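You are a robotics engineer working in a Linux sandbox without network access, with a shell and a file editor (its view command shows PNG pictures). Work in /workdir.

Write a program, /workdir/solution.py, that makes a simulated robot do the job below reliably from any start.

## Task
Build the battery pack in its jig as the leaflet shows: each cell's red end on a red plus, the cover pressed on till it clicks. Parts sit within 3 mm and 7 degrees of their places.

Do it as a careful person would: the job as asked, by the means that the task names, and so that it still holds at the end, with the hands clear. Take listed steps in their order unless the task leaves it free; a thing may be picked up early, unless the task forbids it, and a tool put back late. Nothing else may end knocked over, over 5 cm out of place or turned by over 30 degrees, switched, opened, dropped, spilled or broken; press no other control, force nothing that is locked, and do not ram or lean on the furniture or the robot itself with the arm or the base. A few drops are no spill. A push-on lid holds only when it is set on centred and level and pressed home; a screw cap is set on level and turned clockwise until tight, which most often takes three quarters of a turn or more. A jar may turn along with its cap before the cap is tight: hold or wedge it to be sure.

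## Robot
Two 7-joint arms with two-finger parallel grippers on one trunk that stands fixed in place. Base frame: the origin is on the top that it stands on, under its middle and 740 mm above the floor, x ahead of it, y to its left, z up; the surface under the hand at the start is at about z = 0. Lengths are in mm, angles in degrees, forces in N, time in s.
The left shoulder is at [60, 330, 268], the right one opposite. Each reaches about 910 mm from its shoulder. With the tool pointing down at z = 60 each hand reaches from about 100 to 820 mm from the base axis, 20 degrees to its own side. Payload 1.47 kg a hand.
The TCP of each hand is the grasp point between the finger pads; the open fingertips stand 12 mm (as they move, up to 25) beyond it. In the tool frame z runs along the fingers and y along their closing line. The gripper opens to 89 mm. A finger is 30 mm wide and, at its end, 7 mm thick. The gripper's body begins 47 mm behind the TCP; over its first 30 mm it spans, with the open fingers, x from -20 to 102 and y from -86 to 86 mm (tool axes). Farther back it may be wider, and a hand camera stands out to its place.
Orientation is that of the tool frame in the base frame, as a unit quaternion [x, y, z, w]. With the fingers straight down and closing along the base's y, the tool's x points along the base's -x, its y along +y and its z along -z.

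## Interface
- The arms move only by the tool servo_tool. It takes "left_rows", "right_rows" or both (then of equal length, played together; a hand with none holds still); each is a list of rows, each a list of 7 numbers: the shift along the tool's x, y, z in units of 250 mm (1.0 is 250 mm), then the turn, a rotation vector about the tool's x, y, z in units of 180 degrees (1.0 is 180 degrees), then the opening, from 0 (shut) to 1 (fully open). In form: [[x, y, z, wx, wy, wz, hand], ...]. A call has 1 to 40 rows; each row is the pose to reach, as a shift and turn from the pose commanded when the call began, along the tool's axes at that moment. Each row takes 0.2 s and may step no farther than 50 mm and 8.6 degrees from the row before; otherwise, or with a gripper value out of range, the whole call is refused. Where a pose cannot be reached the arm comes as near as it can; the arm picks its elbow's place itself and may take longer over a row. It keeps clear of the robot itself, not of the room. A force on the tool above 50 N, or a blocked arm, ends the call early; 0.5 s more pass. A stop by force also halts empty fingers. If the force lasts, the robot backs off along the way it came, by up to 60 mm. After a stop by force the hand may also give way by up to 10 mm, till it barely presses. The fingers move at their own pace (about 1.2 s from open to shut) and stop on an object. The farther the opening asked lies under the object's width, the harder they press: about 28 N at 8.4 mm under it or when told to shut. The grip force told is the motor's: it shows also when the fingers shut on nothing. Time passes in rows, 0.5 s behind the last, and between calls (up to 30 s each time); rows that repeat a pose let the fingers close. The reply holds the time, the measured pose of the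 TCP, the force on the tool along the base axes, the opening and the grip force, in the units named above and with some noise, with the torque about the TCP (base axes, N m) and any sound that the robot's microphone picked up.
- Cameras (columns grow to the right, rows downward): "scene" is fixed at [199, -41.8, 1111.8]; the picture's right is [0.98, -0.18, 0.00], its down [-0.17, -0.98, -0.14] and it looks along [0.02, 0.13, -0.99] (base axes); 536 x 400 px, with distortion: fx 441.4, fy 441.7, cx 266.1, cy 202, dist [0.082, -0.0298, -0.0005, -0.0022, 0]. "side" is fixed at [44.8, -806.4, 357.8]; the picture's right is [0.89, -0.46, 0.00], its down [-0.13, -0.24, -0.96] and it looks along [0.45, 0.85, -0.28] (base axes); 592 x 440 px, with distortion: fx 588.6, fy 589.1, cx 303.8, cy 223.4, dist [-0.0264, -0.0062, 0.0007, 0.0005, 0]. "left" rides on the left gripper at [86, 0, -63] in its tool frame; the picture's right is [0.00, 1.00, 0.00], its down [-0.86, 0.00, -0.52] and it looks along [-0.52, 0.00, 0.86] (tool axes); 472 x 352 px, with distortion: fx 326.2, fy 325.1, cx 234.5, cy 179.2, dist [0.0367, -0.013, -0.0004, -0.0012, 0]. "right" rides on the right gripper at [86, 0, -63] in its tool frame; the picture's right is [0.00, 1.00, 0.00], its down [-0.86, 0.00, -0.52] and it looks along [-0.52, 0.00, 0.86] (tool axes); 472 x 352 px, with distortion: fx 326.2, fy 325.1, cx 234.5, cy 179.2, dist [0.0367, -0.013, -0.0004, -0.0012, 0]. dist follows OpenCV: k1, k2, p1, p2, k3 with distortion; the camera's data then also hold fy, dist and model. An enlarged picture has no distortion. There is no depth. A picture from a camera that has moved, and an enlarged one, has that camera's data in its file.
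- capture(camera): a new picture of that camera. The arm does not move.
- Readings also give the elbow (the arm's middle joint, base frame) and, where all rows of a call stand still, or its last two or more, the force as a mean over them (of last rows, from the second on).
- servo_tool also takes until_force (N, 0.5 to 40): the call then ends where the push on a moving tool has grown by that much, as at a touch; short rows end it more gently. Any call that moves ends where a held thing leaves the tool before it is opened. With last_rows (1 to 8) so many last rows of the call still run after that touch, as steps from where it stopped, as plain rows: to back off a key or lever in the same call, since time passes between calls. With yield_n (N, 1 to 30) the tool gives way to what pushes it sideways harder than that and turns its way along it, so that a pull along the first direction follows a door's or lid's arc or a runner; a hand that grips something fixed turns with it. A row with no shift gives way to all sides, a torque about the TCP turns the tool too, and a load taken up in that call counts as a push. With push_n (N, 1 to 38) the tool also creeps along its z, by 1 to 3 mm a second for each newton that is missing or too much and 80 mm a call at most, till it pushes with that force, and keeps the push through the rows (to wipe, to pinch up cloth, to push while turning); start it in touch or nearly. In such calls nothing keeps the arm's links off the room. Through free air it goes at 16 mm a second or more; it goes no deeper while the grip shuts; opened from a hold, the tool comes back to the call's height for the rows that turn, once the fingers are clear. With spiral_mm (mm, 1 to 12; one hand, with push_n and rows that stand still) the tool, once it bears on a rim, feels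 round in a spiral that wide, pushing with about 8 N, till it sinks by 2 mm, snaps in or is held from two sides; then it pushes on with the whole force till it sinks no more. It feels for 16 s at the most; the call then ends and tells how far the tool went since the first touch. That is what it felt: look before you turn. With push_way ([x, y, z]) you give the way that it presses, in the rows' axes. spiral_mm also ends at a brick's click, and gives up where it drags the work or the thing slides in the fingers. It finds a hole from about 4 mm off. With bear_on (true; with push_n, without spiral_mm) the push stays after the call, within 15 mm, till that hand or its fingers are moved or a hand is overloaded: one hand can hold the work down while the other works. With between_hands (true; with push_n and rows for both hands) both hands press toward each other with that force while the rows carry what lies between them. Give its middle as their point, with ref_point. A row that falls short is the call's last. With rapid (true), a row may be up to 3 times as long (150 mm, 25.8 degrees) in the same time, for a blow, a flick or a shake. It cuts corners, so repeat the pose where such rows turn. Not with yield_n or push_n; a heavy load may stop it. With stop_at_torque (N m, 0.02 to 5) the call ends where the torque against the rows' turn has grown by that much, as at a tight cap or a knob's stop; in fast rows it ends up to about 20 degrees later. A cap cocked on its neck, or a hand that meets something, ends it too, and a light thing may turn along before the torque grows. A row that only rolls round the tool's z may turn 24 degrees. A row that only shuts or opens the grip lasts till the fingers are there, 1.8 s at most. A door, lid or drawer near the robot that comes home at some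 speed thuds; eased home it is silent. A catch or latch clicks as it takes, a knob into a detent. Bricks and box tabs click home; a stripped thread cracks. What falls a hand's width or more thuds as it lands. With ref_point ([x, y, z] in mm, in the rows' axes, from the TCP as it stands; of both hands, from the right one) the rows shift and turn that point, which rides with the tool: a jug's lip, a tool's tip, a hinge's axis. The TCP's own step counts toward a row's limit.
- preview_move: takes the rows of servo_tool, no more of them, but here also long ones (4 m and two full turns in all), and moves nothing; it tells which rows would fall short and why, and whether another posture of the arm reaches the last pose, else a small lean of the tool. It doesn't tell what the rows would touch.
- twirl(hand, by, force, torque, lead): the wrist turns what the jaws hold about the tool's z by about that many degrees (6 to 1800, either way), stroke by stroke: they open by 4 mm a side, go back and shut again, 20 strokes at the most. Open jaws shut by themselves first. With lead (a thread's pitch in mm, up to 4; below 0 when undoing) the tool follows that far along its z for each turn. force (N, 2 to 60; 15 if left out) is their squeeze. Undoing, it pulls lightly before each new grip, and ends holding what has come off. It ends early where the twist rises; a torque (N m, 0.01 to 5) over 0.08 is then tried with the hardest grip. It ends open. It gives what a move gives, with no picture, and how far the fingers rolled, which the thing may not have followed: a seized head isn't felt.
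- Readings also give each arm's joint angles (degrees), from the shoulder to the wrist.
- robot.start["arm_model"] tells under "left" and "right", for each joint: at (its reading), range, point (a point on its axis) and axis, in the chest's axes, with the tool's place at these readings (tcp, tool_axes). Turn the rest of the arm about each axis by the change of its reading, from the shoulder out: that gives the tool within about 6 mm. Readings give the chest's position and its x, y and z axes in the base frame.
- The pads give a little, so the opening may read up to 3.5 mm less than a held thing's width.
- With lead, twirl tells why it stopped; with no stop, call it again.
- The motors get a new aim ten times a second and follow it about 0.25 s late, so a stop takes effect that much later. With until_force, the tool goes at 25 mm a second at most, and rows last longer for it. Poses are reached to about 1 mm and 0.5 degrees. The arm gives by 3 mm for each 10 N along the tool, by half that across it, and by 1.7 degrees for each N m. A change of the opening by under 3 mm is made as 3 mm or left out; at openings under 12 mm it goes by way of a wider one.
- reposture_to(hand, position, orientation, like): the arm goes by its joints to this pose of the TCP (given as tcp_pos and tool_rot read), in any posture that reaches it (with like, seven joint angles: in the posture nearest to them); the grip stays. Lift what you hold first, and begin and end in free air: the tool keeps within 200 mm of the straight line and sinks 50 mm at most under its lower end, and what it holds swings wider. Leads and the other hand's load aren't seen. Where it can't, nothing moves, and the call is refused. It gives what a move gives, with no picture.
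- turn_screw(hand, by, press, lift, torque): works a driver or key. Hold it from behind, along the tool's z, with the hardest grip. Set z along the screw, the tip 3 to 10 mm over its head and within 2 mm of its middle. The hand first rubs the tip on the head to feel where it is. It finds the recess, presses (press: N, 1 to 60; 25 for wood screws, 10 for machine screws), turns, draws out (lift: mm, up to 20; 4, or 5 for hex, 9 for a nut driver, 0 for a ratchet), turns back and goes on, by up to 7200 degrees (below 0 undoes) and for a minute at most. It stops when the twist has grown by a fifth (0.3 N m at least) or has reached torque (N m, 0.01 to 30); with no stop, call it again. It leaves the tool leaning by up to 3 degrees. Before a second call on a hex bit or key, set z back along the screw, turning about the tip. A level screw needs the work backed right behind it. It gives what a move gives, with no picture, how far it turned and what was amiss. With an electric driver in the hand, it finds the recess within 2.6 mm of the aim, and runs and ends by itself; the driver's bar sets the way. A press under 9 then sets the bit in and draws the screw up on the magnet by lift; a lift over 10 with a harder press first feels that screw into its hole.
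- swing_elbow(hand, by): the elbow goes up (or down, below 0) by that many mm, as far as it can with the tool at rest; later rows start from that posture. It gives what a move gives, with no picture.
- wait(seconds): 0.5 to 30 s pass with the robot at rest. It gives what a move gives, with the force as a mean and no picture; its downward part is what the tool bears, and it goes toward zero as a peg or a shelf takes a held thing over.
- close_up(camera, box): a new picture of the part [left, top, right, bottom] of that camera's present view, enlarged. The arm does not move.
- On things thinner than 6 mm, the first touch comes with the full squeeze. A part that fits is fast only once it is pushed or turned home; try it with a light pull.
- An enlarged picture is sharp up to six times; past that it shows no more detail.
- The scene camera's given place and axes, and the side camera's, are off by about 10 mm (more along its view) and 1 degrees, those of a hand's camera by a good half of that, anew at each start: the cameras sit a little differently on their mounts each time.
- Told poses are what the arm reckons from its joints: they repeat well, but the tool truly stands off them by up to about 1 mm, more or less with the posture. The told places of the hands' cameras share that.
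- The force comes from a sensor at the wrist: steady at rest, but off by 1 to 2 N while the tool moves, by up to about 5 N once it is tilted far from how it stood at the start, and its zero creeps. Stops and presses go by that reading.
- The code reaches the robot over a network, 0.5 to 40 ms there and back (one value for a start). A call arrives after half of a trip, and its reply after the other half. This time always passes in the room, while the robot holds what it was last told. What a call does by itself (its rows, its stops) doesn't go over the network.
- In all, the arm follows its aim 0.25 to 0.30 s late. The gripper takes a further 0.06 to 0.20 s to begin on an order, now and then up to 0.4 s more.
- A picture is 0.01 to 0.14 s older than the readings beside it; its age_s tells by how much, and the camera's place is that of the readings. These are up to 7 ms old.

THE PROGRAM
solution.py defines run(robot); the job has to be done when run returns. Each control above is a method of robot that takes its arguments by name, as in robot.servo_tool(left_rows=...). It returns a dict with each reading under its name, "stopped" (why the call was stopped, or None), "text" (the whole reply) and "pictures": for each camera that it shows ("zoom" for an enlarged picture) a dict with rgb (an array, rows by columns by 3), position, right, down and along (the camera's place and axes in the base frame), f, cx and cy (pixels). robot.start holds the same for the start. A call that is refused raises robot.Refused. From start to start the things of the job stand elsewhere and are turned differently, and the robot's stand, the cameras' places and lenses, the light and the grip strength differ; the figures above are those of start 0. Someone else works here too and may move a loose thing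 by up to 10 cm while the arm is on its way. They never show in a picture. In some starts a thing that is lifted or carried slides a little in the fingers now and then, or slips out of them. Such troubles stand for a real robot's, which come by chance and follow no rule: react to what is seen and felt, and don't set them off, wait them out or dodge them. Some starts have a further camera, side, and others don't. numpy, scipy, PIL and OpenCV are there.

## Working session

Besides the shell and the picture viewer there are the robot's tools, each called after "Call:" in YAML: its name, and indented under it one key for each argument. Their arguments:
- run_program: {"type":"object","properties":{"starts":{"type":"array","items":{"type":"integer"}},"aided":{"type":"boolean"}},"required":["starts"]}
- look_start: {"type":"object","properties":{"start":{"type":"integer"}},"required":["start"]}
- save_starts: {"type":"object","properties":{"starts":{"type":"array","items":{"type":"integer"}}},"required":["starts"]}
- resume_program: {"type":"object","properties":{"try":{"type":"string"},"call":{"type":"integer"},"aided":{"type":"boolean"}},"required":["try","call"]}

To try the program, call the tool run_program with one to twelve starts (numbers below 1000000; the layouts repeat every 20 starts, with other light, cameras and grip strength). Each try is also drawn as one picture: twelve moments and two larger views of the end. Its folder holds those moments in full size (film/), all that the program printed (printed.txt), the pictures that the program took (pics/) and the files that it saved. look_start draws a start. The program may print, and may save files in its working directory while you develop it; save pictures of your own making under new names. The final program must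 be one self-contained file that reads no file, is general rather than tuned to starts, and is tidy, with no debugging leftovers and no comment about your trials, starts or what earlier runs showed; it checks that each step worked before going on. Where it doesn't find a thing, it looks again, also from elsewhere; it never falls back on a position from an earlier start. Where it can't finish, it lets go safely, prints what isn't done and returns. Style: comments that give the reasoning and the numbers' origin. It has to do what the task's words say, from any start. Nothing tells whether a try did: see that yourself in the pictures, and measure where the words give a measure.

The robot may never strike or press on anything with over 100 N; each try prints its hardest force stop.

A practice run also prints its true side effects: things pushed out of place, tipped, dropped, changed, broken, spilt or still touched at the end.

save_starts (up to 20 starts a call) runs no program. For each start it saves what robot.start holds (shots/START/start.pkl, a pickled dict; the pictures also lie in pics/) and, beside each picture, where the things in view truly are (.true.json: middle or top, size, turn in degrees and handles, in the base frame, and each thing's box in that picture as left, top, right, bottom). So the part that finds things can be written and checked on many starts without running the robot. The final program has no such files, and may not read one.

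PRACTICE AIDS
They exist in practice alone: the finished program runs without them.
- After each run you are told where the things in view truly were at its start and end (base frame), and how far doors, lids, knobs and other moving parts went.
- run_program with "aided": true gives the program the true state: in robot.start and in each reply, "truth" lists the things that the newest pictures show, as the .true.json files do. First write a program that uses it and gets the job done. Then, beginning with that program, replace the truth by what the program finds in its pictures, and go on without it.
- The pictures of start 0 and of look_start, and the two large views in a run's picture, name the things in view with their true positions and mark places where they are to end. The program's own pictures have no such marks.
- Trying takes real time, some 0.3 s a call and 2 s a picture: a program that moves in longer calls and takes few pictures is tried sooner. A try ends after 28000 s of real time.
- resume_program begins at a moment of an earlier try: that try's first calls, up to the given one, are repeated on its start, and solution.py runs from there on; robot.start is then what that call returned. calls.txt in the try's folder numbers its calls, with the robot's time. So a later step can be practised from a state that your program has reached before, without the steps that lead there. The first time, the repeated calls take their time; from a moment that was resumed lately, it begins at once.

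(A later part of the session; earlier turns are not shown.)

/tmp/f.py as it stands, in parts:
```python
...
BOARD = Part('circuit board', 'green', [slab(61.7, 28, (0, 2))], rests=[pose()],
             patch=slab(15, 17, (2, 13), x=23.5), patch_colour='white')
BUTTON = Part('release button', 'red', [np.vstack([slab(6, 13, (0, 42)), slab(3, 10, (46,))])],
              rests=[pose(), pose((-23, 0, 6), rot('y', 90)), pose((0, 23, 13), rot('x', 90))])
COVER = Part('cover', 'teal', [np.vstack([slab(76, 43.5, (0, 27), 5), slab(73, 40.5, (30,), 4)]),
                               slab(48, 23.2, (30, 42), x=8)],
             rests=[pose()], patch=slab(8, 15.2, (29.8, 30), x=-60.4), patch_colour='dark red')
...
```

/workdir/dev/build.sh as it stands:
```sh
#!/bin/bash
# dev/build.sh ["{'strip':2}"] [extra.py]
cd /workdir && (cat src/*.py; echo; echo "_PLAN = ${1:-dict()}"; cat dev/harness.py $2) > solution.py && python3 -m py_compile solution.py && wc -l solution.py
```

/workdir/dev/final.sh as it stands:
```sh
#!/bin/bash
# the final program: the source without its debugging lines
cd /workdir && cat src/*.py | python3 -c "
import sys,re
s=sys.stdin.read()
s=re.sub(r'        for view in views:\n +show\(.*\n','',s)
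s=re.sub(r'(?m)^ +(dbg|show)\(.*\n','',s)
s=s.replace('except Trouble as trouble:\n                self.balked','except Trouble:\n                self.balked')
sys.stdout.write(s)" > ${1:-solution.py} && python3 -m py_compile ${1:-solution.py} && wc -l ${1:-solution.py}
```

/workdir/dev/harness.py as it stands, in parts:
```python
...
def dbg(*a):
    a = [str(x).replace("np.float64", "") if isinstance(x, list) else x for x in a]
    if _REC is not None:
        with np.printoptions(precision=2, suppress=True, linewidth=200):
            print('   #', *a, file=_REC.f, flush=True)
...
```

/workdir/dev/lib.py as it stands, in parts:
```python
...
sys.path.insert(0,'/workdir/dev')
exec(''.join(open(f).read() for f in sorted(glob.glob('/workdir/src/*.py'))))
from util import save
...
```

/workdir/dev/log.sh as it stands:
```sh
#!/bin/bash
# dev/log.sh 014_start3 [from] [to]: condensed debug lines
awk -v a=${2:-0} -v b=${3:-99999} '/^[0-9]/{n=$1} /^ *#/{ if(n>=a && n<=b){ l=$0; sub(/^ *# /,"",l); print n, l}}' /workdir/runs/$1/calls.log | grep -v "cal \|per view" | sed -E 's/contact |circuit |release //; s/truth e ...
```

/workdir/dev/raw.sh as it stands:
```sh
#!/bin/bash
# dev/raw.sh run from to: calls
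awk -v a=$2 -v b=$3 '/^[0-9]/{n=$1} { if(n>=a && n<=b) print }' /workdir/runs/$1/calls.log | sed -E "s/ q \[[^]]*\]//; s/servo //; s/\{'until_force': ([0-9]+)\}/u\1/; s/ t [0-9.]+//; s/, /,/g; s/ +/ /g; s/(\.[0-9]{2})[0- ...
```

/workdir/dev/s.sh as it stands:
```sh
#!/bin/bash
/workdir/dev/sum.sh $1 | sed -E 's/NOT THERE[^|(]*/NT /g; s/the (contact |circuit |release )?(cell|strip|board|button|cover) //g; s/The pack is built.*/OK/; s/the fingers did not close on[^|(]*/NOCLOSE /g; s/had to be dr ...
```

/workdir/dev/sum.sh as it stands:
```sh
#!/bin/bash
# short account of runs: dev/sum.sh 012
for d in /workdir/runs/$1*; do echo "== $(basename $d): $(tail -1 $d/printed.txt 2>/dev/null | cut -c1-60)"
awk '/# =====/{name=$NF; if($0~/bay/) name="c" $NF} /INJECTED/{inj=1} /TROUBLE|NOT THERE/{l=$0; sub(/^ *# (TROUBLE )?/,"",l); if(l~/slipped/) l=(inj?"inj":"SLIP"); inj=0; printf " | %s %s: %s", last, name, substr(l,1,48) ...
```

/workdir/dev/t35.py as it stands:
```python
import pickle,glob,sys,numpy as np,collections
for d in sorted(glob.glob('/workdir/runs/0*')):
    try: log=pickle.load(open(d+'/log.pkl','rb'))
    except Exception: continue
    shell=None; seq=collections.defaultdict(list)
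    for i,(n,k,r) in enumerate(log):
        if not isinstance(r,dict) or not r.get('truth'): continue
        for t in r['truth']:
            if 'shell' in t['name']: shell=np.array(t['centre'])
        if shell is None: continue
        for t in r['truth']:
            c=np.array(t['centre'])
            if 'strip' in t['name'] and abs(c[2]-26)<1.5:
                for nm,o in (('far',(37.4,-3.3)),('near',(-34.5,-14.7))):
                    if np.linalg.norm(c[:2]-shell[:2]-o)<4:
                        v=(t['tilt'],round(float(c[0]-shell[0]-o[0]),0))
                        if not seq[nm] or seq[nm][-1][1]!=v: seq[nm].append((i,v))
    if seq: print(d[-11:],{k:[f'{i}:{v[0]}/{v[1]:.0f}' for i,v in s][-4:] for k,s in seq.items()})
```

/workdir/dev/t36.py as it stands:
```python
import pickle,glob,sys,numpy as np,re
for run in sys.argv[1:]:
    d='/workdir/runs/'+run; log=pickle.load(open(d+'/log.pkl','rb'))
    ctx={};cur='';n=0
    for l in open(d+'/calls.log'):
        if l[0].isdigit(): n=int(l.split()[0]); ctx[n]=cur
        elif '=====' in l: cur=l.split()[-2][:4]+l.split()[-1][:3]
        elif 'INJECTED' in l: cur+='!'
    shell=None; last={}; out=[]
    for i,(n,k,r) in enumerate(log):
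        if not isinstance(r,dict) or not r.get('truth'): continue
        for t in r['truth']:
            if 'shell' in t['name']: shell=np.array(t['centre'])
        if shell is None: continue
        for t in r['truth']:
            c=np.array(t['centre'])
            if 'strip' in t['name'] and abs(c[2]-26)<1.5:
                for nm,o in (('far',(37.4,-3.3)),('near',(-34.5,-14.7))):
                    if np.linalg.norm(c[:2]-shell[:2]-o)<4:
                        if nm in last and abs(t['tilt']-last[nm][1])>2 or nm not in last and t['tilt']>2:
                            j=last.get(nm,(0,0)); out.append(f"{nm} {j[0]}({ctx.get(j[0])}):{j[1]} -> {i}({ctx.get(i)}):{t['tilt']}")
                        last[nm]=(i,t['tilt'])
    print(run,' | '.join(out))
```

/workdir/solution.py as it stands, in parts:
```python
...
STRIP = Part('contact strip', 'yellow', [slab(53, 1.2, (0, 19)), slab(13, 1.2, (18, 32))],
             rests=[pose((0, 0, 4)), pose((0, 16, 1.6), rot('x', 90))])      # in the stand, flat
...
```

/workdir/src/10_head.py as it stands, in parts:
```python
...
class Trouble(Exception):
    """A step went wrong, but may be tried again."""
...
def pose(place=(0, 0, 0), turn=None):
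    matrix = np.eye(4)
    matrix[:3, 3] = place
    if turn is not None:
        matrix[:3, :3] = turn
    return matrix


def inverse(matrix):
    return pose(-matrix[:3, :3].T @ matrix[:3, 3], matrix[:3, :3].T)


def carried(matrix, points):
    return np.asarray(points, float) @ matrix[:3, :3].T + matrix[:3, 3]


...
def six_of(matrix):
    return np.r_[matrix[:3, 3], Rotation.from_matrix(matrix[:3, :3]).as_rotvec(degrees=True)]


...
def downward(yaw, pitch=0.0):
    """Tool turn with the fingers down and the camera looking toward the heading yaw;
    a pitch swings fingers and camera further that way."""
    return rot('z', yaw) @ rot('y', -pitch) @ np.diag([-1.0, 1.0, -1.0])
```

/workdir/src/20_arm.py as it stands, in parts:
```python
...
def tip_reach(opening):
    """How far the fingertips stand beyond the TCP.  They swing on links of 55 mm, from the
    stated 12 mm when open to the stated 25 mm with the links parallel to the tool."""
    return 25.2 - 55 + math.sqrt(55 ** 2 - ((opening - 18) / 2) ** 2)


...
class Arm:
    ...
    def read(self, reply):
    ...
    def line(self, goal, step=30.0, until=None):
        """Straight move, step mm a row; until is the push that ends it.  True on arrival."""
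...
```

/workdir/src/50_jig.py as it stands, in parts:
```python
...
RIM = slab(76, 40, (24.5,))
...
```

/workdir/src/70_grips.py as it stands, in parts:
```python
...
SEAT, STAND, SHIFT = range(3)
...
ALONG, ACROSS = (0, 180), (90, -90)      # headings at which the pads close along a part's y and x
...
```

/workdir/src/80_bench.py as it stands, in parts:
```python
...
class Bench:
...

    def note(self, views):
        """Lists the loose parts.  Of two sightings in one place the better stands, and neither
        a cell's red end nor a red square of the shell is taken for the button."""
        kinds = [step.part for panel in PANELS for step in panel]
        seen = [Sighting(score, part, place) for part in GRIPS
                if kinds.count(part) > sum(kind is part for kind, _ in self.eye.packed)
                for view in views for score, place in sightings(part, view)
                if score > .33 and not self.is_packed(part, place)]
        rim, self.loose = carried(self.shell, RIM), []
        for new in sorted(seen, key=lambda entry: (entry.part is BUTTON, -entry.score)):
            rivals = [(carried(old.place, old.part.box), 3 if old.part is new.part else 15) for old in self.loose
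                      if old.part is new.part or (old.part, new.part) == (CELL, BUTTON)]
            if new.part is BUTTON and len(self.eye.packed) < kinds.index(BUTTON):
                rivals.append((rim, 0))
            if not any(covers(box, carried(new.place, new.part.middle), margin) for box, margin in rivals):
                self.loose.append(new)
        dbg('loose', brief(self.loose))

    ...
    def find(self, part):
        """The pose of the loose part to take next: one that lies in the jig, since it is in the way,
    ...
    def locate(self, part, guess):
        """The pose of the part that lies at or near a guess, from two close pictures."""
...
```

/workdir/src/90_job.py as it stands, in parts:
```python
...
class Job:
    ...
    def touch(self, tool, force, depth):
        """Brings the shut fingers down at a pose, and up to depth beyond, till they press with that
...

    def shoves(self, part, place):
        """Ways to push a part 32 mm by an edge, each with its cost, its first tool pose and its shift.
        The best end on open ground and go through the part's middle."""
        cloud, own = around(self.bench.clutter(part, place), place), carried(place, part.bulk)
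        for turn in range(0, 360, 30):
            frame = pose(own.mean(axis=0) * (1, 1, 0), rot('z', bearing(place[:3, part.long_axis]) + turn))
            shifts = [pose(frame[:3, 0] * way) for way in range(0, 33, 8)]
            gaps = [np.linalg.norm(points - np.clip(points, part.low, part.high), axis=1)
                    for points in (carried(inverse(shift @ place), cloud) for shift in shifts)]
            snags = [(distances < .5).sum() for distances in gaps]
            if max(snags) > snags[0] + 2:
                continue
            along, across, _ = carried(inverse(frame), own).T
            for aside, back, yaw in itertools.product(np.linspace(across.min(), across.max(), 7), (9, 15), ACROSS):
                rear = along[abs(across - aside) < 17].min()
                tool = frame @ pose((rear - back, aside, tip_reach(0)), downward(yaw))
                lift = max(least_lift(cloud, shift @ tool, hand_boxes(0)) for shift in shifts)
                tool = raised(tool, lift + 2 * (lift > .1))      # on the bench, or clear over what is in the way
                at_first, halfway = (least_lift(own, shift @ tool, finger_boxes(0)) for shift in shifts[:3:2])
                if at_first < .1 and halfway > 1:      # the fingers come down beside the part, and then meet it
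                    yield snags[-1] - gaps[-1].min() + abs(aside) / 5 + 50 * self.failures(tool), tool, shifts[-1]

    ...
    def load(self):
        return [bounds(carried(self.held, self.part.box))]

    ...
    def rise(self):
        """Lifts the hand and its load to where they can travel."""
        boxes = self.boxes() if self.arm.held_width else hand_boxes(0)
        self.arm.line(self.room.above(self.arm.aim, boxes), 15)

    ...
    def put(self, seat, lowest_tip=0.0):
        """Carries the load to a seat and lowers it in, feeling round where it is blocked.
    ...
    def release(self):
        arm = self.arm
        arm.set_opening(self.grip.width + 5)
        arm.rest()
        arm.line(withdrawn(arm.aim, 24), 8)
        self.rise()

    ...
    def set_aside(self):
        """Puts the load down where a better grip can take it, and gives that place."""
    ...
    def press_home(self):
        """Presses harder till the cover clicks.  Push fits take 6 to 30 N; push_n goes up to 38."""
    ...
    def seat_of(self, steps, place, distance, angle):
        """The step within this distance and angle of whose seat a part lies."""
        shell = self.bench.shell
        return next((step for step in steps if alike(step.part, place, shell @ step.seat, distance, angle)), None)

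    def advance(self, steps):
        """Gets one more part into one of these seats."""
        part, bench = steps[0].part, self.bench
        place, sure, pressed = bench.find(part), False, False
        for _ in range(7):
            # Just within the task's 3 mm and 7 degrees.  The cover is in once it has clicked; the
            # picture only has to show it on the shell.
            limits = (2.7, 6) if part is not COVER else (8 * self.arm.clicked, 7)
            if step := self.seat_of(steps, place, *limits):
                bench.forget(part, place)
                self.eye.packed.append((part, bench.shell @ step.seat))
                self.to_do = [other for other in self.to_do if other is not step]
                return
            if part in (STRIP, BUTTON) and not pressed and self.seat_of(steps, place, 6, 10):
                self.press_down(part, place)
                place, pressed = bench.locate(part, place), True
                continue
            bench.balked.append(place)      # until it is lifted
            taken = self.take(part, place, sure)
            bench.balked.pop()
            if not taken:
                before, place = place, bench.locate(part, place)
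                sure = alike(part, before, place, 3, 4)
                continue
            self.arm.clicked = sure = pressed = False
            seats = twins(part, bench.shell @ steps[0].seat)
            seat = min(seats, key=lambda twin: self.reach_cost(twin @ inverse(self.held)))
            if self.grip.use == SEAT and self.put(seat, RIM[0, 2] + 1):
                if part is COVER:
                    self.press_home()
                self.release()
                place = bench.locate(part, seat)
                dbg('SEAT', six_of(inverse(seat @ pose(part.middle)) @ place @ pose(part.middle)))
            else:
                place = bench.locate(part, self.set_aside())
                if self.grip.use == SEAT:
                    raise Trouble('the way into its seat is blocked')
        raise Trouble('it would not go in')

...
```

```bash
cd /workdir && python3 - <<'E'
def sub(p,*pairs):
    p='/workdir/src/'+p; s=open(p).read()
    for a,b in pairs:
        assert s.count(a)==1,(p,a,s.count(a))
        s=s.replace(a,b)
    open(p,'w').write(s)
sub('90_job.py',
('''    def shoves(self, part, place):''','''    def steady_strips(self):
        """A strip has 1.3 mm of play in its slot.  With its foot at the outer wall, a jolt tips it over
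        the low inner wall to 8 degrees, more than the task allows; with its foot at the inner wall it
        cannot lean by more than 5.  A light outward push on the tab levers the foot there."""
        arm, shell = self.arm, self.bench.shell
        tools = [shell @ pose((3, 0, 37 + tip_reach(0)), downward(yaw)) for yaw in ACROSS]      # beside the connector
        if not any(self.touch(tool, 3, 0) for tool in sorted(tools, key=self.reach_cost)):
            raise Trouble('the contact strips are out of reach')
        middle, felt = arm.aim, []
        for outward in (shell[:3, 1], -shell[:3, 1]):
            arm.line(pose(outward * 13) @ middle, 5, until=5)
            arm.line(pose(outward * 26) @ middle, .5, until=3)
            felt.append((arm.tool - middle)[:3, 3] @ outward + 15)      # half a finger's width
            arm.line(middle, 3)
        dbg('STEADY', felt, middle[2, 3] - tools[0][2, 3])
        self.rise()

    def shoves(self, part, place):'''),
('''        place, sure, pressed = bench.find(part), False, False
''','''        place, sure, pressed, steadied = bench.find(part), False, False, False
'''),
('''            bench.balked.append(place)      # until it is lifted
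''','''            if part in (BOARD, BUTTON, COVER) and not steadied and not bench.on_pack(part, place):
                self.steady_strips()
                steadied = True
            bench.balked.append(place)      # until it is lifted
'''),
('''            if self.grip.use == SEAT and self.put(seat, RIM[0, 2] + 1):
                if part is COVER:
                    self.press_home()
                self.release()
                place = bench.locate(part, seat)
                dbg('SEAT', six_of(inverse(seat @ pose(part.middle)) @ place @ pose(part.middle)))
            else:
                place = bench.locate(part, self.set_aside())
                if self.grip.use == SEAT:
                    raise Trouble('the way into its seat is blocked')
''','''            if self.grip.use != SEAT or part is COVER and not steadied:
                place = bench.locate(part, self.set_aside())
            elif self.put(seat, RIM[0, 2] + 1):
                if part is COVER:
                    self.press_home()
                self.release()
                place, steadied = bench.locate(part, seat), False
                dbg('SEAT', six_of(inverse(seat @ pose(part.middle)) @ place @ pose(part.middle)))
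            else:
                bench.locate(part, self.set_aside())
                raise Trouble('the way into its seat is blocked')
'''))
sub('80_bench.py',
('''    def note(self, views):''','''    def on_pack(self, part, place):
        """Whether any of a part lies over the shell."""
        return (abs(carried(inverse(self.shell) @ place, part.bulk)[:, :2]) < (78, 45)).all(axis=1).any()

    def note(self, views):'''))
E
W=110 dev/log.sh 023_start112 380 420; dev/raw.sh 023_start112 388 402 | cut -c1-220;  W=120 dev/log.sh 023_start116 505 660 | grep -v "locate\|loose"
```

```text
380 hand board 0.87 [-0.14 0.27 0.05 -0.13 0.01 0.11] 
386 ASIDE
386 spots [(-190, [480.0, -213.0, 0.0], 180, 0), (-183, [560.0, -411.0, 0.0], 180, 0), (-177, [600.0, -411.0, 
393 hand board 0.88 [-0.59 -0. 0.54 -0.01 0.06 -0.02] 
396 lowered (0, 0) [0.24 0.71 -0.66] 0 [0. 0.3 0.4]
413 locate board 0.57 
413 TROUBLE Trouble('the way into its seat is blocked')
413 ===== the board
388 [456.3,-213.1,85.3] f [0.0,0.3,-0.8] w 34.0 24.1 
389 repos [456.7,-213.4,85.6] f [0.1,0.3,-0.5] w 34.0 23.8 
390 preview every row is in reach
391 u8 [456.1,-213.6,45.8] f [0.1,0.3,-0.1] w 34.0 23.8 
392 wait {'seconds': 0.5} [456.2,-213.5,46.2] f [0.1,0.3,-0.1] w 34.0 24.3 
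393 close_u {'box': [0,0,472,352]} 
 # hand circuit board 0.88 [-0.59 -0. 0.54 -0.01 0.06 -0.02] 
394 [456.2,-213.5,46.1] f [0.1,0.3,-0.1] w 34.0 23.5 
395 u8 [457.3,-213.5,44.0] f [0.1,0.4,-0.4] w 34.0 23.8 
396 u5 [457.7,-213.4,29.8] f [0.0,0.3,0.4] w 34.0 23.4 stopped in row 19 (right hand): the force on the tool changed by as much as
 # lowered (0,0) [ 0.24 0.71 -0.66] 0 [0. 0.3 0.4]
397 [456.6,-213.6,29.6] f [0.1,0.3,0.0] w 38.9 0.1 
398 wait {'seconds': 0.5} [456.7,-213.6,29.6] f [0.0,0.3,-0.1] w 38.9 0.0 
399 [457.3,-213.5,54.2] f [0.2,0.4,-0.2] w 39.2 0.0 
400 [456.6,-213.4,79.1] f [-0.1,0.2,0.0] w 38.9 0.1 
401 [456.8,-213.3,79.1] f [0.0,0.2,0.1] w 88.8 0.1 
402 [456.2,-213.3,154.1] f [0.1,0.5,-0.2] w 88.8 0.0 
508 hand cover 0.47 [0.18 0.7 0.02 -0.57 0. -0.58] 
510 ASIDE
510 spots [(-182, [360.0, -411.0, 0.0], 180, 0), (-179, [400.0, -411.0, 0.0], 180, 0), (-177, [360.0, -450.0, 0.0], 180,
516 TROUBLE Trouble('it slipped out of the fingers')
516 ===== the cover
548 grip 0 46.4 0 0.0 0.00
551 near cover 0.38 [0.62 -0.13 -0.01 0. 0.01 -0.22] 
562 grip 0 46.4 0 0.0 0.00
565 near cover 0.53 [-0.62 -0.71 -0.02 -0. 0.01 -1.14] 
572 hand cover 0.57 [-0.54 0.84 0.11 2.19 -0.02 -0.6] 
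585 hand cover 0.66 [0.97 0.22 0.55 -0.05 -3.87 0.2] 
588 lowered (0, 0) [-0.6 0.03 18.06] 0 [0.1 0. -0.5]
591 lowered (0, 1) [0.18 1.12 15.16] 0 [0.3 -0.3 0.2]
594 lowered (0, -1) [0.72 -0.58 9.76] 0 [1.3 -1.8 0.8]
597 lowered (1, 0) [0.69 -0.17 9.26] 0 [0.1 -1.2 1.2]
600 lowered (-1, 0) [-0.24 -0.23 8.26] 0 [1.1 -2.5 0.5]
603 lowered (1, 1) [1.09 1.08 9.36] 0 [0.1 -0.2 0.2]
606 lowered (-1, -1) [-0.43 -1.41 9.56] 0 [1. -2.7 -0.5]
609 lowered (1, -1) [1.79 -1.47 7.96] 0 [2.9 0.5 1.2]
612 lowered (-1, 1) [-0.44 0.41 7.36] 0 [0. -1.3 0.9]
615 lowered (2, 0) [2.84 -0.62 7.36] 0 [0.7 0. 0.8]
618 lowered (-2, 0) [-0.78 -0.45 7.16] 0 [1.8 -2.8 -1.2]
621 lowered (0, 2) [-0.64 1.05 7.06] 0 [-1.2 -0.6 0.5]
624 lowered (0, -2) [0.08 -2.71 9.96] 0 [2.4 0.1 0.]
624 ASIDE
624 spots [(-196, [400.0, -411.0, 0.0], 180, 0), (-192, [360.0, -450.0, 0.0], 180, 0), (-191, [360.0, -450.0, 0.0], 135,
637 hand cover 0.73 [-0.73 0.14 4.51 -0.02 -0.14 0.11] 
640 lowered (0, 0) [0.08 0.17 7.32] 0 [-0.5 0. 0.5]
641 pushed 3.71 [1.1 -0.4 0.3]
652 TROUBLE Trouble('the way into its seat is blocked')
652 ===== the cover
```

```bash
cd /workdir && dev/build.sh "dict(board=1,button=1,cover=1,p=.85,seed=3)"
```

```text
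1821 solution.py
```

Call:
run_program:
  starts: [118,119,116,12,17,39]
  aided: true

```text
start 118: the program ran to its end; ended at 1477 s after 1016 calls; force stops 0; side effects: none; picture: runs/024_start118/film.png
truly, at the start (base frame, mm): battery cell middle [292.0, 216.0, 15.0], turned -81.0 degrees; battery cell middle [298.0, 184.0, 15.0], turned -81.0 degrees; battery cell middle [303.0, 151.0, 15.0], turned -81.0 degrees; battery cell middle [308.0, 118.0, 15.0], turned -81.0 degrees; battery cell middle [313.0, 86.0, 15.0], turned -81.0 degrees; contact strip middle [392.0, 130.0, 20.0], turned -81.0 degrees; contact strip middle [432.0, 136.0, 20.0], turned -81.0 degrees; circuit board middle [452.0, -97.0, 7.0], turned -88.0 degrees; release button middle [335.0, -213.0, 23.0], turned 144.0 degrees; battery cover middle [267.0, -373.0, 21.0], turned 57.0 degrees; battery leaflet middle [609.0, -94.0, 133.0], turned -89.0 degrees; battery lower shell middle [308.0, -76.0, 22.0], turned -81.0 degrees
truly, at the end (base frame, mm): battery cell middle [313.0, -106.0, 19.0], turned -81.0 degrees; battery cell middle [306.0, -63.0, 19.0], turned 99.0 degrees; battery cell middle [317.0, -129.0, 19.0], turned -81.0 degrees; battery cell middle [310.0, -84.0, 19.0], turned -81.0 degrees; battery cell middle [303.0, -41.0, 19.0], turned -81.0 degrees; contact strip middle [345.0, -79.0, 26.0], turned -81.0 degrees; contact strip middle [275.0, -90.0, 26.0], turned -81.0 degrees; circuit board middle [310.0, -85.0, 37.0], turned -81.0 degrees; release button middle [299.0, -16.0, 33.0], turned -79.0 degrees; battery cover middle [309.0, -76.0, 39.0], turned -81.0 degrees; battery lower shell middle [309.0, -76.0, 22.0], turned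 -81.0 degrees; battery leaflet middle [609.0, -94.0, 133.0], turned -89.0 degrees
The pack is built and its cover has clicked.

start 119: the program ran to its end; ended at 1009 s after 688 calls; force stops 0; side effects: none; picture: runs/024_start119/film.png
truly, at the start (base frame, mm): battery cell middle [242.0, 366.0, 15.0], turned -81.0 degrees; battery cell middle [248.0, 334.0, 15.0], turned -81.0 degrees; battery cell middle [253.0, 301.0, 15.0], turned -81.0 degrees; battery cell middle [258.0, 268.0, 15.0], turned -81.0 degrees; battery cell middle [263.0, 236.0, 15.0], turned -81.0 degrees; contact strip middle [342.0, 280.0, 20.0], turned -81.0 degrees; contact strip middle [382.0, 286.0, 20.0], turned -81.0 degrees; circuit board middle [373.0, -290.0, 7.0], turned 55.0 degrees; release button middle [370.0, -38.0, 23.0], turned -156.0 degrees; battery cover middle [139.0, -157.0, 21.0], turned 17.0 degrees; battery leaflet middle [576.0, 95.0, 133.0], turned -78.0 degrees; battery lower shell middle [258.0, 74.0, 22.0], turned -81.0 degrees
truly, at the end (base frame, mm): battery cell middle [263.0, 44.0, 19.0], turned 99.0 degrees; battery cell middle [256.0, 87.0, 19.0], turned 99.0 degrees; battery cell middle [267.0, 21.0, 19.0], turned -81.0 degrees; battery cell middle [259.0, 65.0, 19.0], turned -81.0 degrees; battery cell middle [253.0, 109.0, 19.0], turned -80.0 degrees; contact strip middle [296.0, 72.0, 26.0], turned -81.0 degrees; contact strip middle [223.0, 60.0, 26.0], turned -81.0 degrees; circuit board middle [260.0, 66.0, 37.0], turned -81.0 degrees; release button middle [249.0, 135.0, 33.0], turned -81.0 degrees; battery cover middle [258.0, 74.0, 39.0], turned -81.0 degrees; battery lower shell middle [258.0, 74.0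, 22.0], turned -81.0 degrees; battery leaflet middle [576.0, 95.0, 133.0], turned -78.0 degrees
The pack is built and its cover has clicked.

start 116: the program ran to its end; ended at 1407 s after 986 calls; force stops 0; side effects: none; picture: runs/024_start116/film.png
truly, at the start (base frame, mm): battery cell middle [192.0, 316.0, 15.0], turned -81.0 degrees; battery cell middle [198.0, 284.0, 15.0], turned -81.0 degrees; battery cell middle [203.0, 251.0, 15.0], turned -81.0 degrees; battery cell middle [208.0, 218.0, 15.0], turned -81.0 degrees; battery cell middle [213.0, 186.0, 15.0], turned -81.0 degrees; contact strip middle [292.0, 230.0, 20.0], turned -81.0 degrees; contact strip middle [332.0, 236.0, 20.0], turned -81.0 degrees; circuit board middle [344.0, -204.0, 7.0], turned 84.0 degrees; release button middle [378.0, -332.0, 23.0], turned -117.0 degrees; battery cover middle [150.0, -189.0, 21.0], turned -42.0 degrees; battery leaflet middle [523.0, 46.0, 133.0], turned -84.0 degrees; battery lower shell middle [208.0, 24.0, 22.0], turned -81.0 degrees
truly, at the end (base frame, mm): battery cell middle [213.0, -6.0, 19.0], turned 99.0 degrees; battery cell middle [206.0, 37.0, 19.0], turned 99.0 degrees; battery cell middle [216.0, -28.0, 19.0], turned -82.0 degrees; battery cell middle [209.0, 15.0, 19.0], turned 99.0 degrees; battery cell middle [202.0, 60.0, 19.0], turned 99.0 degrees; contact strip middle [246.0, 21.0, 26.0], turned -81.0 degrees; contact strip middle [173.0, 10.0, 26.0], turned -81.0 degrees; circuit board middle [210.0, 16.0, 37.0], turned -81.0 degrees; release button middle [199.0, 85.0, 33.0], turned -81.0 degrees; battery cover middle [208.0, 25.0, 39.0], turned -81.0 degrees; battery lower shell middle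 [208.0, 25.0, 22.0], turned -81.0 degrees; battery leaflet middle [523.0, 46.0, 133.0], turned -84.0 degrees
The pack is built and its cover has clicked.

start 12: the program ran to its end; ended at 1433 s after 953 calls; force stops 0; side effects: none; picture: runs/024_start12/film.png
truly, at the start (base frame, mm): battery cell middle [292.0, 216.0, 15.0], turned -81.0 degrees; battery cell middle [298.0, 184.0, 15.0], turned -81.0 degrees; battery cell middle [303.0, 151.0, 15.0], turned -81.0 degrees; battery cell middle [308.0, 118.0, 15.0], turned -81.0 degrees; battery cell middle [313.0, 86.0, 15.0], turned -81.0 degrees; contact strip middle [392.0, 130.0, 20.0], turned -81.0 degrees; contact strip middle [432.0, 136.0, 20.0], turned -81.0 degrees; circuit board middle [587.0, -290.0, 7.0], turned -177.0 degrees; release button middle [194.0, -119.0, 23.0], turned -85.0 degrees; battery cover middle [333.0, -298.0, 21.0], turned 148.0 degrees; battery lower shell middle [308.0, -76.0, 22.0], turned -81.0 degrees; battery leaflet middle [590.0, 56.0, 133.0], turned -89.0 degrees
truly, at the end (base frame, mm): battery cell middle [307.0, -63.0, 19.0], turned 99.0 degrees; battery cell middle [317.0, -128.0, 19.0], turned -81.0 degrees; battery cell middle [310.0, -85.0, 19.0], turned -81.0 degrees; battery cell middle [313.0, -106.0, 19.0], turned -81.0 degrees; battery cell middle [303.0, -40.0, 19.0], turned -81.0 degrees; contact strip middle [346.0, -79.0, 26.0], turned -81.0 degrees; contact strip middle [274.0, -90.0, 26.0], turned -81.0 degrees; circuit board middle [310.0, -84.0, 37.0], turned -81.0 degrees; release button middle [299.0, -16.0, 33.0], turned -81.0 degrees; battery cover middle [309.0, -76.0, 39.0], turned -81.0 degrees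; battery lower shell middle [309.0, -76.0, 22.0], turned -81.0 degrees; battery leaflet middle [590.0, 56.0, 133.0], turned -89.0 degrees
The pack is built and its cover has clicked.

start 17: the program ran to its end; ended at 916 s after 665 calls; force stops 0; side effects: none; picture: runs/024_start17/film.png
truly, at the start (base frame, mm): battery cell middle [292.0, 216.0, 15.0], turned -81.0 degrees; battery cell middle [298.0, 184.0, 15.0], turned -81.0 degrees; battery cell middle [303.0, 151.0, 15.0], turned -81.0 degrees; battery cell middle [308.0, 118.0, 15.0], turned -81.0 degrees; battery cell middle [313.0, 86.0, 15.0], turned -81.0 degrees; contact strip middle [392.0, 130.0, 20.0], turned -81.0 degrees; contact strip middle [432.0, 136.0, 20.0], turned -81.0 degrees; circuit board middle [505.0, -399.0, 7.0], turned -130.0 degrees; release button middle [435.0, -105.0, 23.0], turned -104.0 degrees; battery cover middle [324.0, -301.0, 21.0], turned -55.0 degrees; battery lower shell middle [308.0, -76.0, 22.0], turned -81.0 degrees; battery leaflet middle [617.0, -24.0, 133.0], turned -79.0 degrees
truly, at the end (base frame, mm): battery cell middle [313.0, -106.0, 19.0], turned 99.0 degrees; battery cell middle [306.0, -62.0, 19.0], turned 99.0 degrees; battery cell middle [317.0, -128.0, 19.0], turned -81.0 degrees; battery cell middle [310.0, -84.0, 19.0], turned -81.0 degrees; battery cell middle [303.0, -41.0, 19.0], turned -81.0 degrees; contact strip middle [345.0, -79.0, 26.0], turned -81.0 degrees; contact strip middle [274.0, -90.0, 26.0], turned -81.0 degrees; circuit board middle [310.0, -85.0, 37.0], turned -80.0 degrees; release button middle [299.0, -15.0, 33.0], turned -81.0 degrees; battery cover middle [309.0, -76.0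, 39.0], turned -81.0 degrees; battery lower shell middle [309.0, -76.0, 22.0], turned -81.0 degrees; battery leaflet middle [617.0, -24.0, 133.0], turned -79.0 degrees
The pack is built and its cover has clicked.

start 39: the program ran to its end; ended at 1004 s after 710 calls; force stops 0; side effects: none; picture: runs/024_start39/film.png
truly, at the start (base frame, mm): battery cell middle [243.0, 366.0, 15.0], turned -81.0 degrees; battery cell middle [248.0, 334.0, 15.0], turned -81.0 degrees; battery cell middle [253.0, 301.0, 15.0], turned -81.0 degrees; battery cell middle [258.0, 268.0, 15.0], turned -81.0 degrees; battery cell middle [263.0, 236.0, 15.0], turned -81.0 degrees; contact strip middle [342.0, 280.0, 20.0], turned -81.0 degrees; contact strip middle [382.0, 286.0, 20.0], turned -81.0 degrees; circuit board middle [373.0, -290.0, 7.0], turned 55.0 degrees; release button middle [370.0, -38.0, 23.0], turned -156.0 degrees; battery cover middle [139.0, -157.0, 21.0], turned 17.0 degrees; battery leaflet middle [576.0, 95.0, 133.0], turned -78.0 degrees; battery lower shell middle [258.0, 74.0, 22.0], turned -81.0 degrees
truly, at the end (base frame, mm): battery cell middle [263.0, 44.0, 19.0], turned 99.0 degrees; battery cell middle [256.0, 87.0, 19.0], turned 99.0 degrees; battery cell middle [267.0, 21.0, 19.0], turned -81.0 degrees; battery cell middle [260.0, 65.0, 19.0], turned -82.0 degrees; battery cell middle [253.0, 110.0, 19.0], turned -81.0 degrees; contact strip middle [296.0, 71.0, 26.0], turned -81.0 degrees; contact strip middle [223.0, 60.0, 26.0], turned -81.0 degrees; circuit board middle [260.0, 65.0, 37.0], turned -81.0 degrees; release button middle [249.0, 134.0, 33.0], turned -81.0 degrees; battery cover middle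 [258.0, 74.0, 39.0], turned -81.0 degrees; battery lower shell middle [258.0, 74.0, 22.0], turned -81.0 degrees; battery leaflet middle [576.0, 95.0, 133.0], turned -78.0 degrees
The pack is built and its cover has clicked.
```

```bash
cd /workdir && W=400 dev/s.sh 024 | sed "s/Trouble('//g" | grep -v extra; python3 dev/t36.py $(ls runs | grep ^024) | sed 's/(None)//g; s/circboa/brd/g; s/relebut/btn/g; s/thecov/cov/g; s/contstr/str/g'; for r in runs/024*; do echo $r $(W=60 dev/log.sh $(basename $r) | grep STEADY | sed 's/STEADY//'); done; python3 dev/t35.py | tail -6 | sed "s/'//g"
```

```text
== 024_start116: OK
 | 86 c1: SLIP | 172 c3: SLIP | 548 board: inj | 648 button: inj | 703 button: SLIP (804 g1 w46.4 15) (823 g1 w46.4 15) | 835 cover: inj (879 g1 w46.4 30) | 890 cover: is not where it was expected'
== 024_start118: OK
 | 249 c4: SLIP | 439 board: inj | 502 button: inj (549 g1 w12 30) | 569 button: SLIP (613 g1 w12 30) | 627 button: SLIP (673 g1 w26 30) | 691 button: SLIP (735 g2 w46 0) (771 g1 w26 30) | 884 cover: inj
== 024_start119: OK
 | 382 board: inj | 493 button: inj | 605 cover: inj
== 024_start12: OK
 | 117 c3: SLIP | 289 c4: SLIP | 500 board: inj | 594 board: the way into its seat is blocked') | 717 button: inj | 781 cover: inj | 873 cover: SLIP
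== 024_start17: OK
 | 513 cover: inj
== 024_start39: OK
 | 438 button: inj (484 g1 w12 30) | 593 cover: inj
024_start116 far 525(brd):0 -> 526(brd):4 | near 528(brd):0 -> 529(brd):4 | far 792(cov):4 -> 793(cov):0 | far 870(cov):0 -> 871(cov):4
024_start118 far 410(brd):0 -> 411(brd):4 | far 413(brd):4 -> 414(brd):0 | near 413(brd):0 -> 414(brd):4 | far 481(btn):0 -> 482(btn):4 | near 601(btn):4 -> 602(btn):0 | near 604(btn):0 -> 605(btn):4 | near 861(cov):4 -> 862(cov):0 | near 864(cov):0 -> 865(cov):4 | near 883(cov):4 -> 884(cov!):8 | near 972(cov):8 -> 973(cov):4 | near 998(cov):4 -> 999(cov):0 | far 1001(cov):4 -> 1002(cov):0
024_start119 far 361(brd):0 -> 362(brd):4 | near 364(brd):0 -> 365(brd):4 | near 417(brd):4 -> 418(brd):0 | near 420(brd):0 -> 421(brd):4 | far 585(cov):0 -> 586(cov):4 | near 588(cov):0 -> 589(cov):4
024_start12 far 471(brd):0 -> 472(brd):4 | near 474(brd):0 -> 475(brd):4 | near 542(brd):4 -> 543(brd):0 | near 545(brd):0 -> 546(brd):4 | near 628(brd):4 -> 629(brd):0 | near 631(brd):0 -> 632(brd):4 | near 689(btn):4 -> 690(btn):0 | near 692(btn):0 -> 693(btn):4 | near 759(cov):4 -> 760(cov):0 | near 762(cov):0 -> 763(cov):4 | near 905(cov):4 -> 906(cov):0 | near 908(cov):0 -> 909(cov):4
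024_start17 far 376(brd):0 -> 377(brd):4 | near 376(brd):3 -> 377(brd):0 | far 379(brd):4 -> 380(brd):0 | near 379(brd):0 -> 380(brd):4 | far 431(btn):0 -> 432(btn):4 | far 488(cov):4 -> 489(cov):0 | far 512(cov):0 -> 513(cov!):3 | near 512(cov):4 -> 513(cov!):0 | near 612(cov):0 -> 613(cov):4 | far 652(cov):3 -> 653(cov):0
024_start39 far 361(brd):0 -> 362(brd):4 | far 364(brd):4 -> 365(brd):0 | near 364(brd):0 -> 365(brd):4 | far 416(btn):0 -> 417(btn):4 | near 416(btn):4 -> 417(btn):1 | far 419(btn):4 -> 420(btn):0 | near 419(btn):1 -> 420(btn):4 | far 473(btn):0 -> 474(btn):4 | near 473(btn):4 -> 474(btn):0 | near 476(btn):0 -> 477(btn):4 | near 570(cov):4 -> 571(cov):0 | near 573(cov):0 -> 574(cov):4 | near 592(cov):4 -> 593(cov!):0 | far 664(cov):0 -> 665(cov):4 | near 667(cov):0 -> 668(cov):4
runs/024_start116 530 [(37.15), (36.74)] 0.0 630 [(37.00), (36.82)] 0.0 688 [(36.96), (36.84)] 0.0 740 [(37.06), (36.65)] 0.0 794 [(36.93), (36.77)] 0.0 875 [(37.03), (36.77)] 0.0 932 [(36.77), (36.61)] 0.0
runs/024_start118 415 [(36.77), (36.92)] 0.0 486 [(36.60), (36.77)] 0.0 542 [(37.00), (36.89)] 0.0 606 [(36.96), (36.72)] 0.0 667 [(36.70), (36.68)] 0.0 731 [(36.77), (36.91)] 0.0 866 [(36.93), (37.05)] 0.0 974 [(36.87), (36.95)] 0.0
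runs/024_start119 366 [(37.02), (36.92)] 0.0 422 [(36.82), (37.11)] 0.0 477 [(36.85), (37.01)] 0.0 533 [(36.75), (36.97)] 0.0 590 [(36.87), (37.01)] 0.0 645 [(36.85), (36.85)] 0.0
runs/024_start12 476 [(36.79), (36.86)] 0.0 547 [(37.01), (36.94)] 0.0 633 [(36.73), (36.96)] 0.0 694 [(36.94), (36.68)] 0.0 764 [(36.91), (36.43)] 0.0 858 [(36.97), (36.76)] 0.0 910 [(37.20), (36.63)] 0.0
runs/024_start17 381 [(36.76), (36.55)] 0.0 436 [(36.71), (36.87)] 0.0 490 [(37.06), (36.60)] 0.0 614 [(36.75), (36.75)] 0.0
runs/024_start39 366 [(36.83), (36.71)] 0.0 421 [(36.91), (36.86)] 0.0 478 [(36.75), (36.71)] 0.0 575 [(36.85), (36.81)] 0.0 669 [(36.98), (36.89)] 0.0
24_start116 {far: [529:2/-0, 548:4/1, 793:0/-0, 871:4/1], near: [626:3/-0, 629:4/-0, 684:3/-0, 687:4/-0]}
24_start118 {far: [411:4/1, 414:0/-0, 482:4/1, 1002:0/-1], near: [973:4/-0, 999:0/0, 1000:0/2, 1001:0/0]}
24_start119 {far: [558:0/-0, 561:0/-1, 586:4/-0, 671:4/1], near: [558:2/0, 559:1/0, 561:0/0, 589:4/-0]}
024_start12 {far: [760:4/1, 937:4/-0, 938:4/1, 939:4/-0], near: [906:0/0, 909:4/-0, 937:4/-2, 938:4/-0]}
024_start17 {far: [610:4/1, 613:3/1, 652:3/-0, 653:0/-1], near: [377:0/0, 380:4/-0, 513:0/0, 613:4/-0]}
024_start39 {far: [474:4/1, 574:2/-0, 593:0/-0, 665:4/1], near: [571:0/0, 574:4/-0, 593:0/0, 668:4/-0]}
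```

```bash
cd /workdir && python3 - <<'E'
import pickle,glob,numpy as np,collections
res=collections.defaultdict(list)
for d in sorted(glob.glob('/workdir/runs/0[12]*')):
    try:
        log=pickle.load(open(d+'/log.pkl','rb'))
        if 'pack is built' not in open(d+'/printed.txt').read() or len(log)<400: continue
    except Exception: continue
    tr=[r['truth'] for n,k,r in log if isinstance(r,dict) and r.get('truth')]
    if not tr: continue
    t=tr[-1]
    for x in t:
        if 'leaflet' not in x['name']: res[x['name']].append((x['tilt'],x['centre'][2]))
for k,v in res.items(): print(k,collections.Counter(v))
E
dev/s.sh 024 | grep extra; python3 - <<'E'
p='/workdir/src/90_job.py'; s=open(p).read()
a='''        dbg('STEADY', felt, middle[2, 3] - tools[0][2, 3])
        self.rise()
'''
assert a in s
s=s.replace(a,a+'''        if abs(np.array(felt) - 37).max() > 2:      # the outer wall at 38.4, less the strip, plus its lean
            raise Trouble('a contact strip was not felt in its slot')
''')
s=s.replace('''"""A strip has 1.3 mm of play in its slot.  With its foot at the outer wall, a jolt tips it over
        the low inner wall to 8 degrees, more than the task allows; with its foot at the inner wall it
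        cannot lean by more than 5.  A light outward push on the tab levers the foot there."""''',
'''"""A strip has 1.3 mm of play in its slot.  With its foot at the outer wall, a jolt tips it against
        the 9 mm high inner wall, to 8 degrees: more than the task allows.  With its foot at the inner wall,
        the 14 mm high outer one holds it within 5.  A light outward push on the tab levers the foot there."""''')
open(p,'w').write(s)
E
```

```text
battery cell Counter({(90, 19.0): 135})
contact strip Counter({(0, 26.0): 33, (4, 26.0): 10, (8, 26.0): 8, (7, 26.0): 2, (3, 26.0): 1})
circuit board Counter({(0, 37.0): 27})
release button Counter({(0, 33.0): 27})
battery cover Counter({(0, 39.0): 27})
battery lower shell Counter({(0, 22.0): 27})
  extra: c4 1
  extra: c2 1 button 2
  extra: button 1
  extra: strip 4
  extra: strip 4
  extra:
```

```bash
cd /workdir && python3 - <<'E'
p='/workdir/src/90_job.py'; s=open(p).read()
old=s[s.index("            # Just within the task's 3 mm"):s.index("            if step := self.seat_of")]
s=s.replace(old,'''            # Just within the task's 3 mm and 7 degrees.  A strip's lean is set right before the next
            # panel.  The cover is in once it has clicked; the picture only has to show it on the shell.
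            limits = {STRIP: (2.7, 10), COVER: (8 * self.arm.clicked, 7)}.get(part, (2.7, 6))
''')
s=s.replace("self.seat_of(steps, place, 6, 10)","self.seat_of(steps, place, 6, 12)")
s=s.replace('''            if self.grip.use != SEAT or part is COVER and not steadied:
''','''            # A cover that came off the pack may have knocked the strips, and would then hide them.
            if self.grip.use != SEAT or part is COVER and not steadied:
''')
open(p,'w').write(s)
E
dev/final.sh; awk 'length>120{print NR": "length}' solution.py; grep -n "dbg\|show(\|brief\|open(\|_PLAN" solution.py; python3 - <<'E'
import ast,collections
t=ast.parse(open('/workdir/solution.py').read())
names=collections.Counter(n.id for n in ast.walk(t) if isinstance(n,ast.Name) and isinstance(n.ctx,ast.Load))
attrs=collections.Counter(n.attr for n in ast.walk(t) if isinstance(n,ast.Attribute) and isinstance(n.ctx,ast.Load))
for n in ast.walk(t):
    if isinstance(n,(ast.FunctionDef,ast.ClassDef)) and not names[n.name]+attrs[n.name] and not n.name.startswith('__'): print('unused def',n.name)
    if isinstance(n,ast.Attribute) and isinstance(n.ctx,ast.Store) and not attrs[n.attr]: print('unused attr',n.attr)
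    if isinstance(n,ast.FunctionDef):
        l={x.id for x in ast.walk(n) if isinstance(x,ast.Name) and isinstance(x.ctx,ast.Load)}
        for x in ast.walk(n):
            if isinstance(x,ast.Name) and isinstance(x.ctx,ast.Store) and x.id not in l and x.id!='_': print('unused local',n.name,x.id)
            if isinstance(x,ast.arg) and x.arg not in l and x.arg not in('self','light','r','g','b'): print('unused arg',n.name,x.arg)
for n in t.body:
    if isinstance(n,ast.Assign):
        for x in ast.walk(n.targets[0]):
            if isinstance(x,ast.Name) and not names[x.id]: print('unused const',x.id)
E
sed -n '/    def advance/,$p' solution.py
```

```text
1714 solution.py
unused def run
unused attr force
    def advance(self, steps):
        """Gets one more part into one of these seats."""
        part, bench = steps[0].part, self.bench
        place, sure, pressed, steadied = bench.find(part), False, False, False
        for _ in range(7):
            # Just within the task's 3 mm and 7 degrees.  A strip's lean is set right before the next
            # panel.  The cover is in once it has clicked; the picture only has to show it on the shell.
            limits = {STRIP: (2.7, 10), COVER: (8 * self.arm.clicked, 7)}.get(part, (2.7, 6))
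            if step := self.seat_of(steps, place, *limits):
                bench.forget(part, place)
                self.eye.packed.append((part, bench.shell @ step.seat))
                self.to_do = [other for other in self.to_do if other is not step]
                return
            if part in (STRIP, BUTTON) and not pressed and self.seat_of(steps, place, 6, 12):
                self.press_down(part, place)
                place, pressed = bench.locate(part, place), True
                continue
            if part in (BOARD, BUTTON, COVER) and not steadied and not bench.on_pack(part, place):
                self.steady_strips()
                steadied = True
            bench.balked.append(place)      # until it is lifted
            taken = self.take(part, place, sure)
            bench.balked.pop()
            if not taken:
                before, place = place, bench.locate(part, place)
                sure = alike(part, before, place, 3, 4)
                continue
            self.arm.clicked = sure = pressed = False
            seats = twins(part, bench.shell @ steps[0].seat)
            seat = min(seats, key=lambda twin: self.reach_cost(twin @ inverse(self.held)))
            # A cover that came off the pack may have knocked the strips, and would then hide them.
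            if self.grip.use != SEAT or part is COVER and not steadied:
                place = bench.locate(part, self.set_aside())
            elif self.put(seat, RIM[0, 2] + 1):
                if part is COVER:
                    self.press_home()
                self.release()
                place, steadied = bench.locate(part, seat), False
            else:
                bench.locate(part, self.set_aside())
                raise Trouble('the way into its seat is blocked')
        raise Trouble('it would not go in')

    def clear(self):
        """Empties the hand and lifts it over everything."""
        arm = self.arm
        if arm.held_width:
            self.set_aside()
        arm.line(withdrawn(arm.aim, 15), 5)
        self.rise()

    def make_room(self):
        """Stands the left arm upright, out of the right one's way."""
        self.left.jump(np.r_[0, -10, 0, 35, 0, 120, self.left.joints[6]])

    def build(self):
        """Works through the panels.  After any trouble the bench is looked over afresh, each time
        from another side; a panel is given up after twelve."""
        for panel in PANELS:
            troubles, stale = 0, False
            if panel[0].part is BUTTON:      # it stands higher in the pack
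                self.room.level += FLOOR
            while steps := [step for step in self.to_do if any(step is other for other in panel)]:
                try:
                    yaw = (0, 0, 40, -40)[troubles % 4]
                    if self.bench.shell is None:
                        self.bench.survey(yaw)
                    self.eye.jig = carried(self.bench.shell, RIM), panel[0].filled
                    if stale:
                        self.clear()
                        self.arm.rest(2)      # what fell may still be rolling
                        self.bench.search(yaw)
                        stale = False
                    self.advance(steps)
                except self.mishaps as trouble:
                    print(f'{steps[0].name}: {trouble}')
                    troubles, stale = troubles + 1, True
                    if troubles > 12:
                        return

    def let_go(self):
        """After giving up, puts down whatever is still held."""
        if self.arm.held_width:
            self.put_back()

    def leave(self):
        """Takes the fingertips a hand's width over the pack."""
        self.arm.line(raised(self.arm.aim, max(0, 160 - self.arm.aim[2, 3])))


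def run(robot):
    job = Job(robot)
    for stage in (job.make_room, job.build, job.let_go, job.leave):
        try:
            stage()
        except job.mishaps as trouble:
            print(trouble)
    if job.to_do:
        print('Not done:', ', '.join(step.name for step in job.to_do))
    else:
        print('The pack is built and its cover has clicked.')
```

```bash
cd /workdir && cat dev/final.sh && grep -n "\.force\b" src/*.py solution.py | head -30
```

```text
#!/bin/bash
# the final program: the source without its debugging lines
cd /workdir && cat src/*.py | python3 -c "
import sys,re
s=sys.stdin.read()
s=re.sub(r'        for view in views:\n +show\(.*\n','',s)
s=re.sub(r'(?m)^ +(dbg|show)\(.*\n','',s)
s=s.replace('except Trouble as trouble:\n                self.balked','except Trouble:\n                self.balked')
sys.stdout.write(s)" > ${1:-solution.py} && python3 -m py_compile ${1:-solution.py} && wc -l ${1:-solution.py}
src/20_arm.py:125:        self.force = np.array(reply[side + '_force'], float)
src/90_job.py:231:            dbg('lowered', shift, self.bench.shell[:3, :3].T @ (arm.tool - tool)[:3, 3], short, arm.force)
src/90_job.py:235:                    dbg('pushed', self.height_over(tool), arm.force)
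solution.py:239:        self.force = np.array(reply[side + '_force'], float)
```

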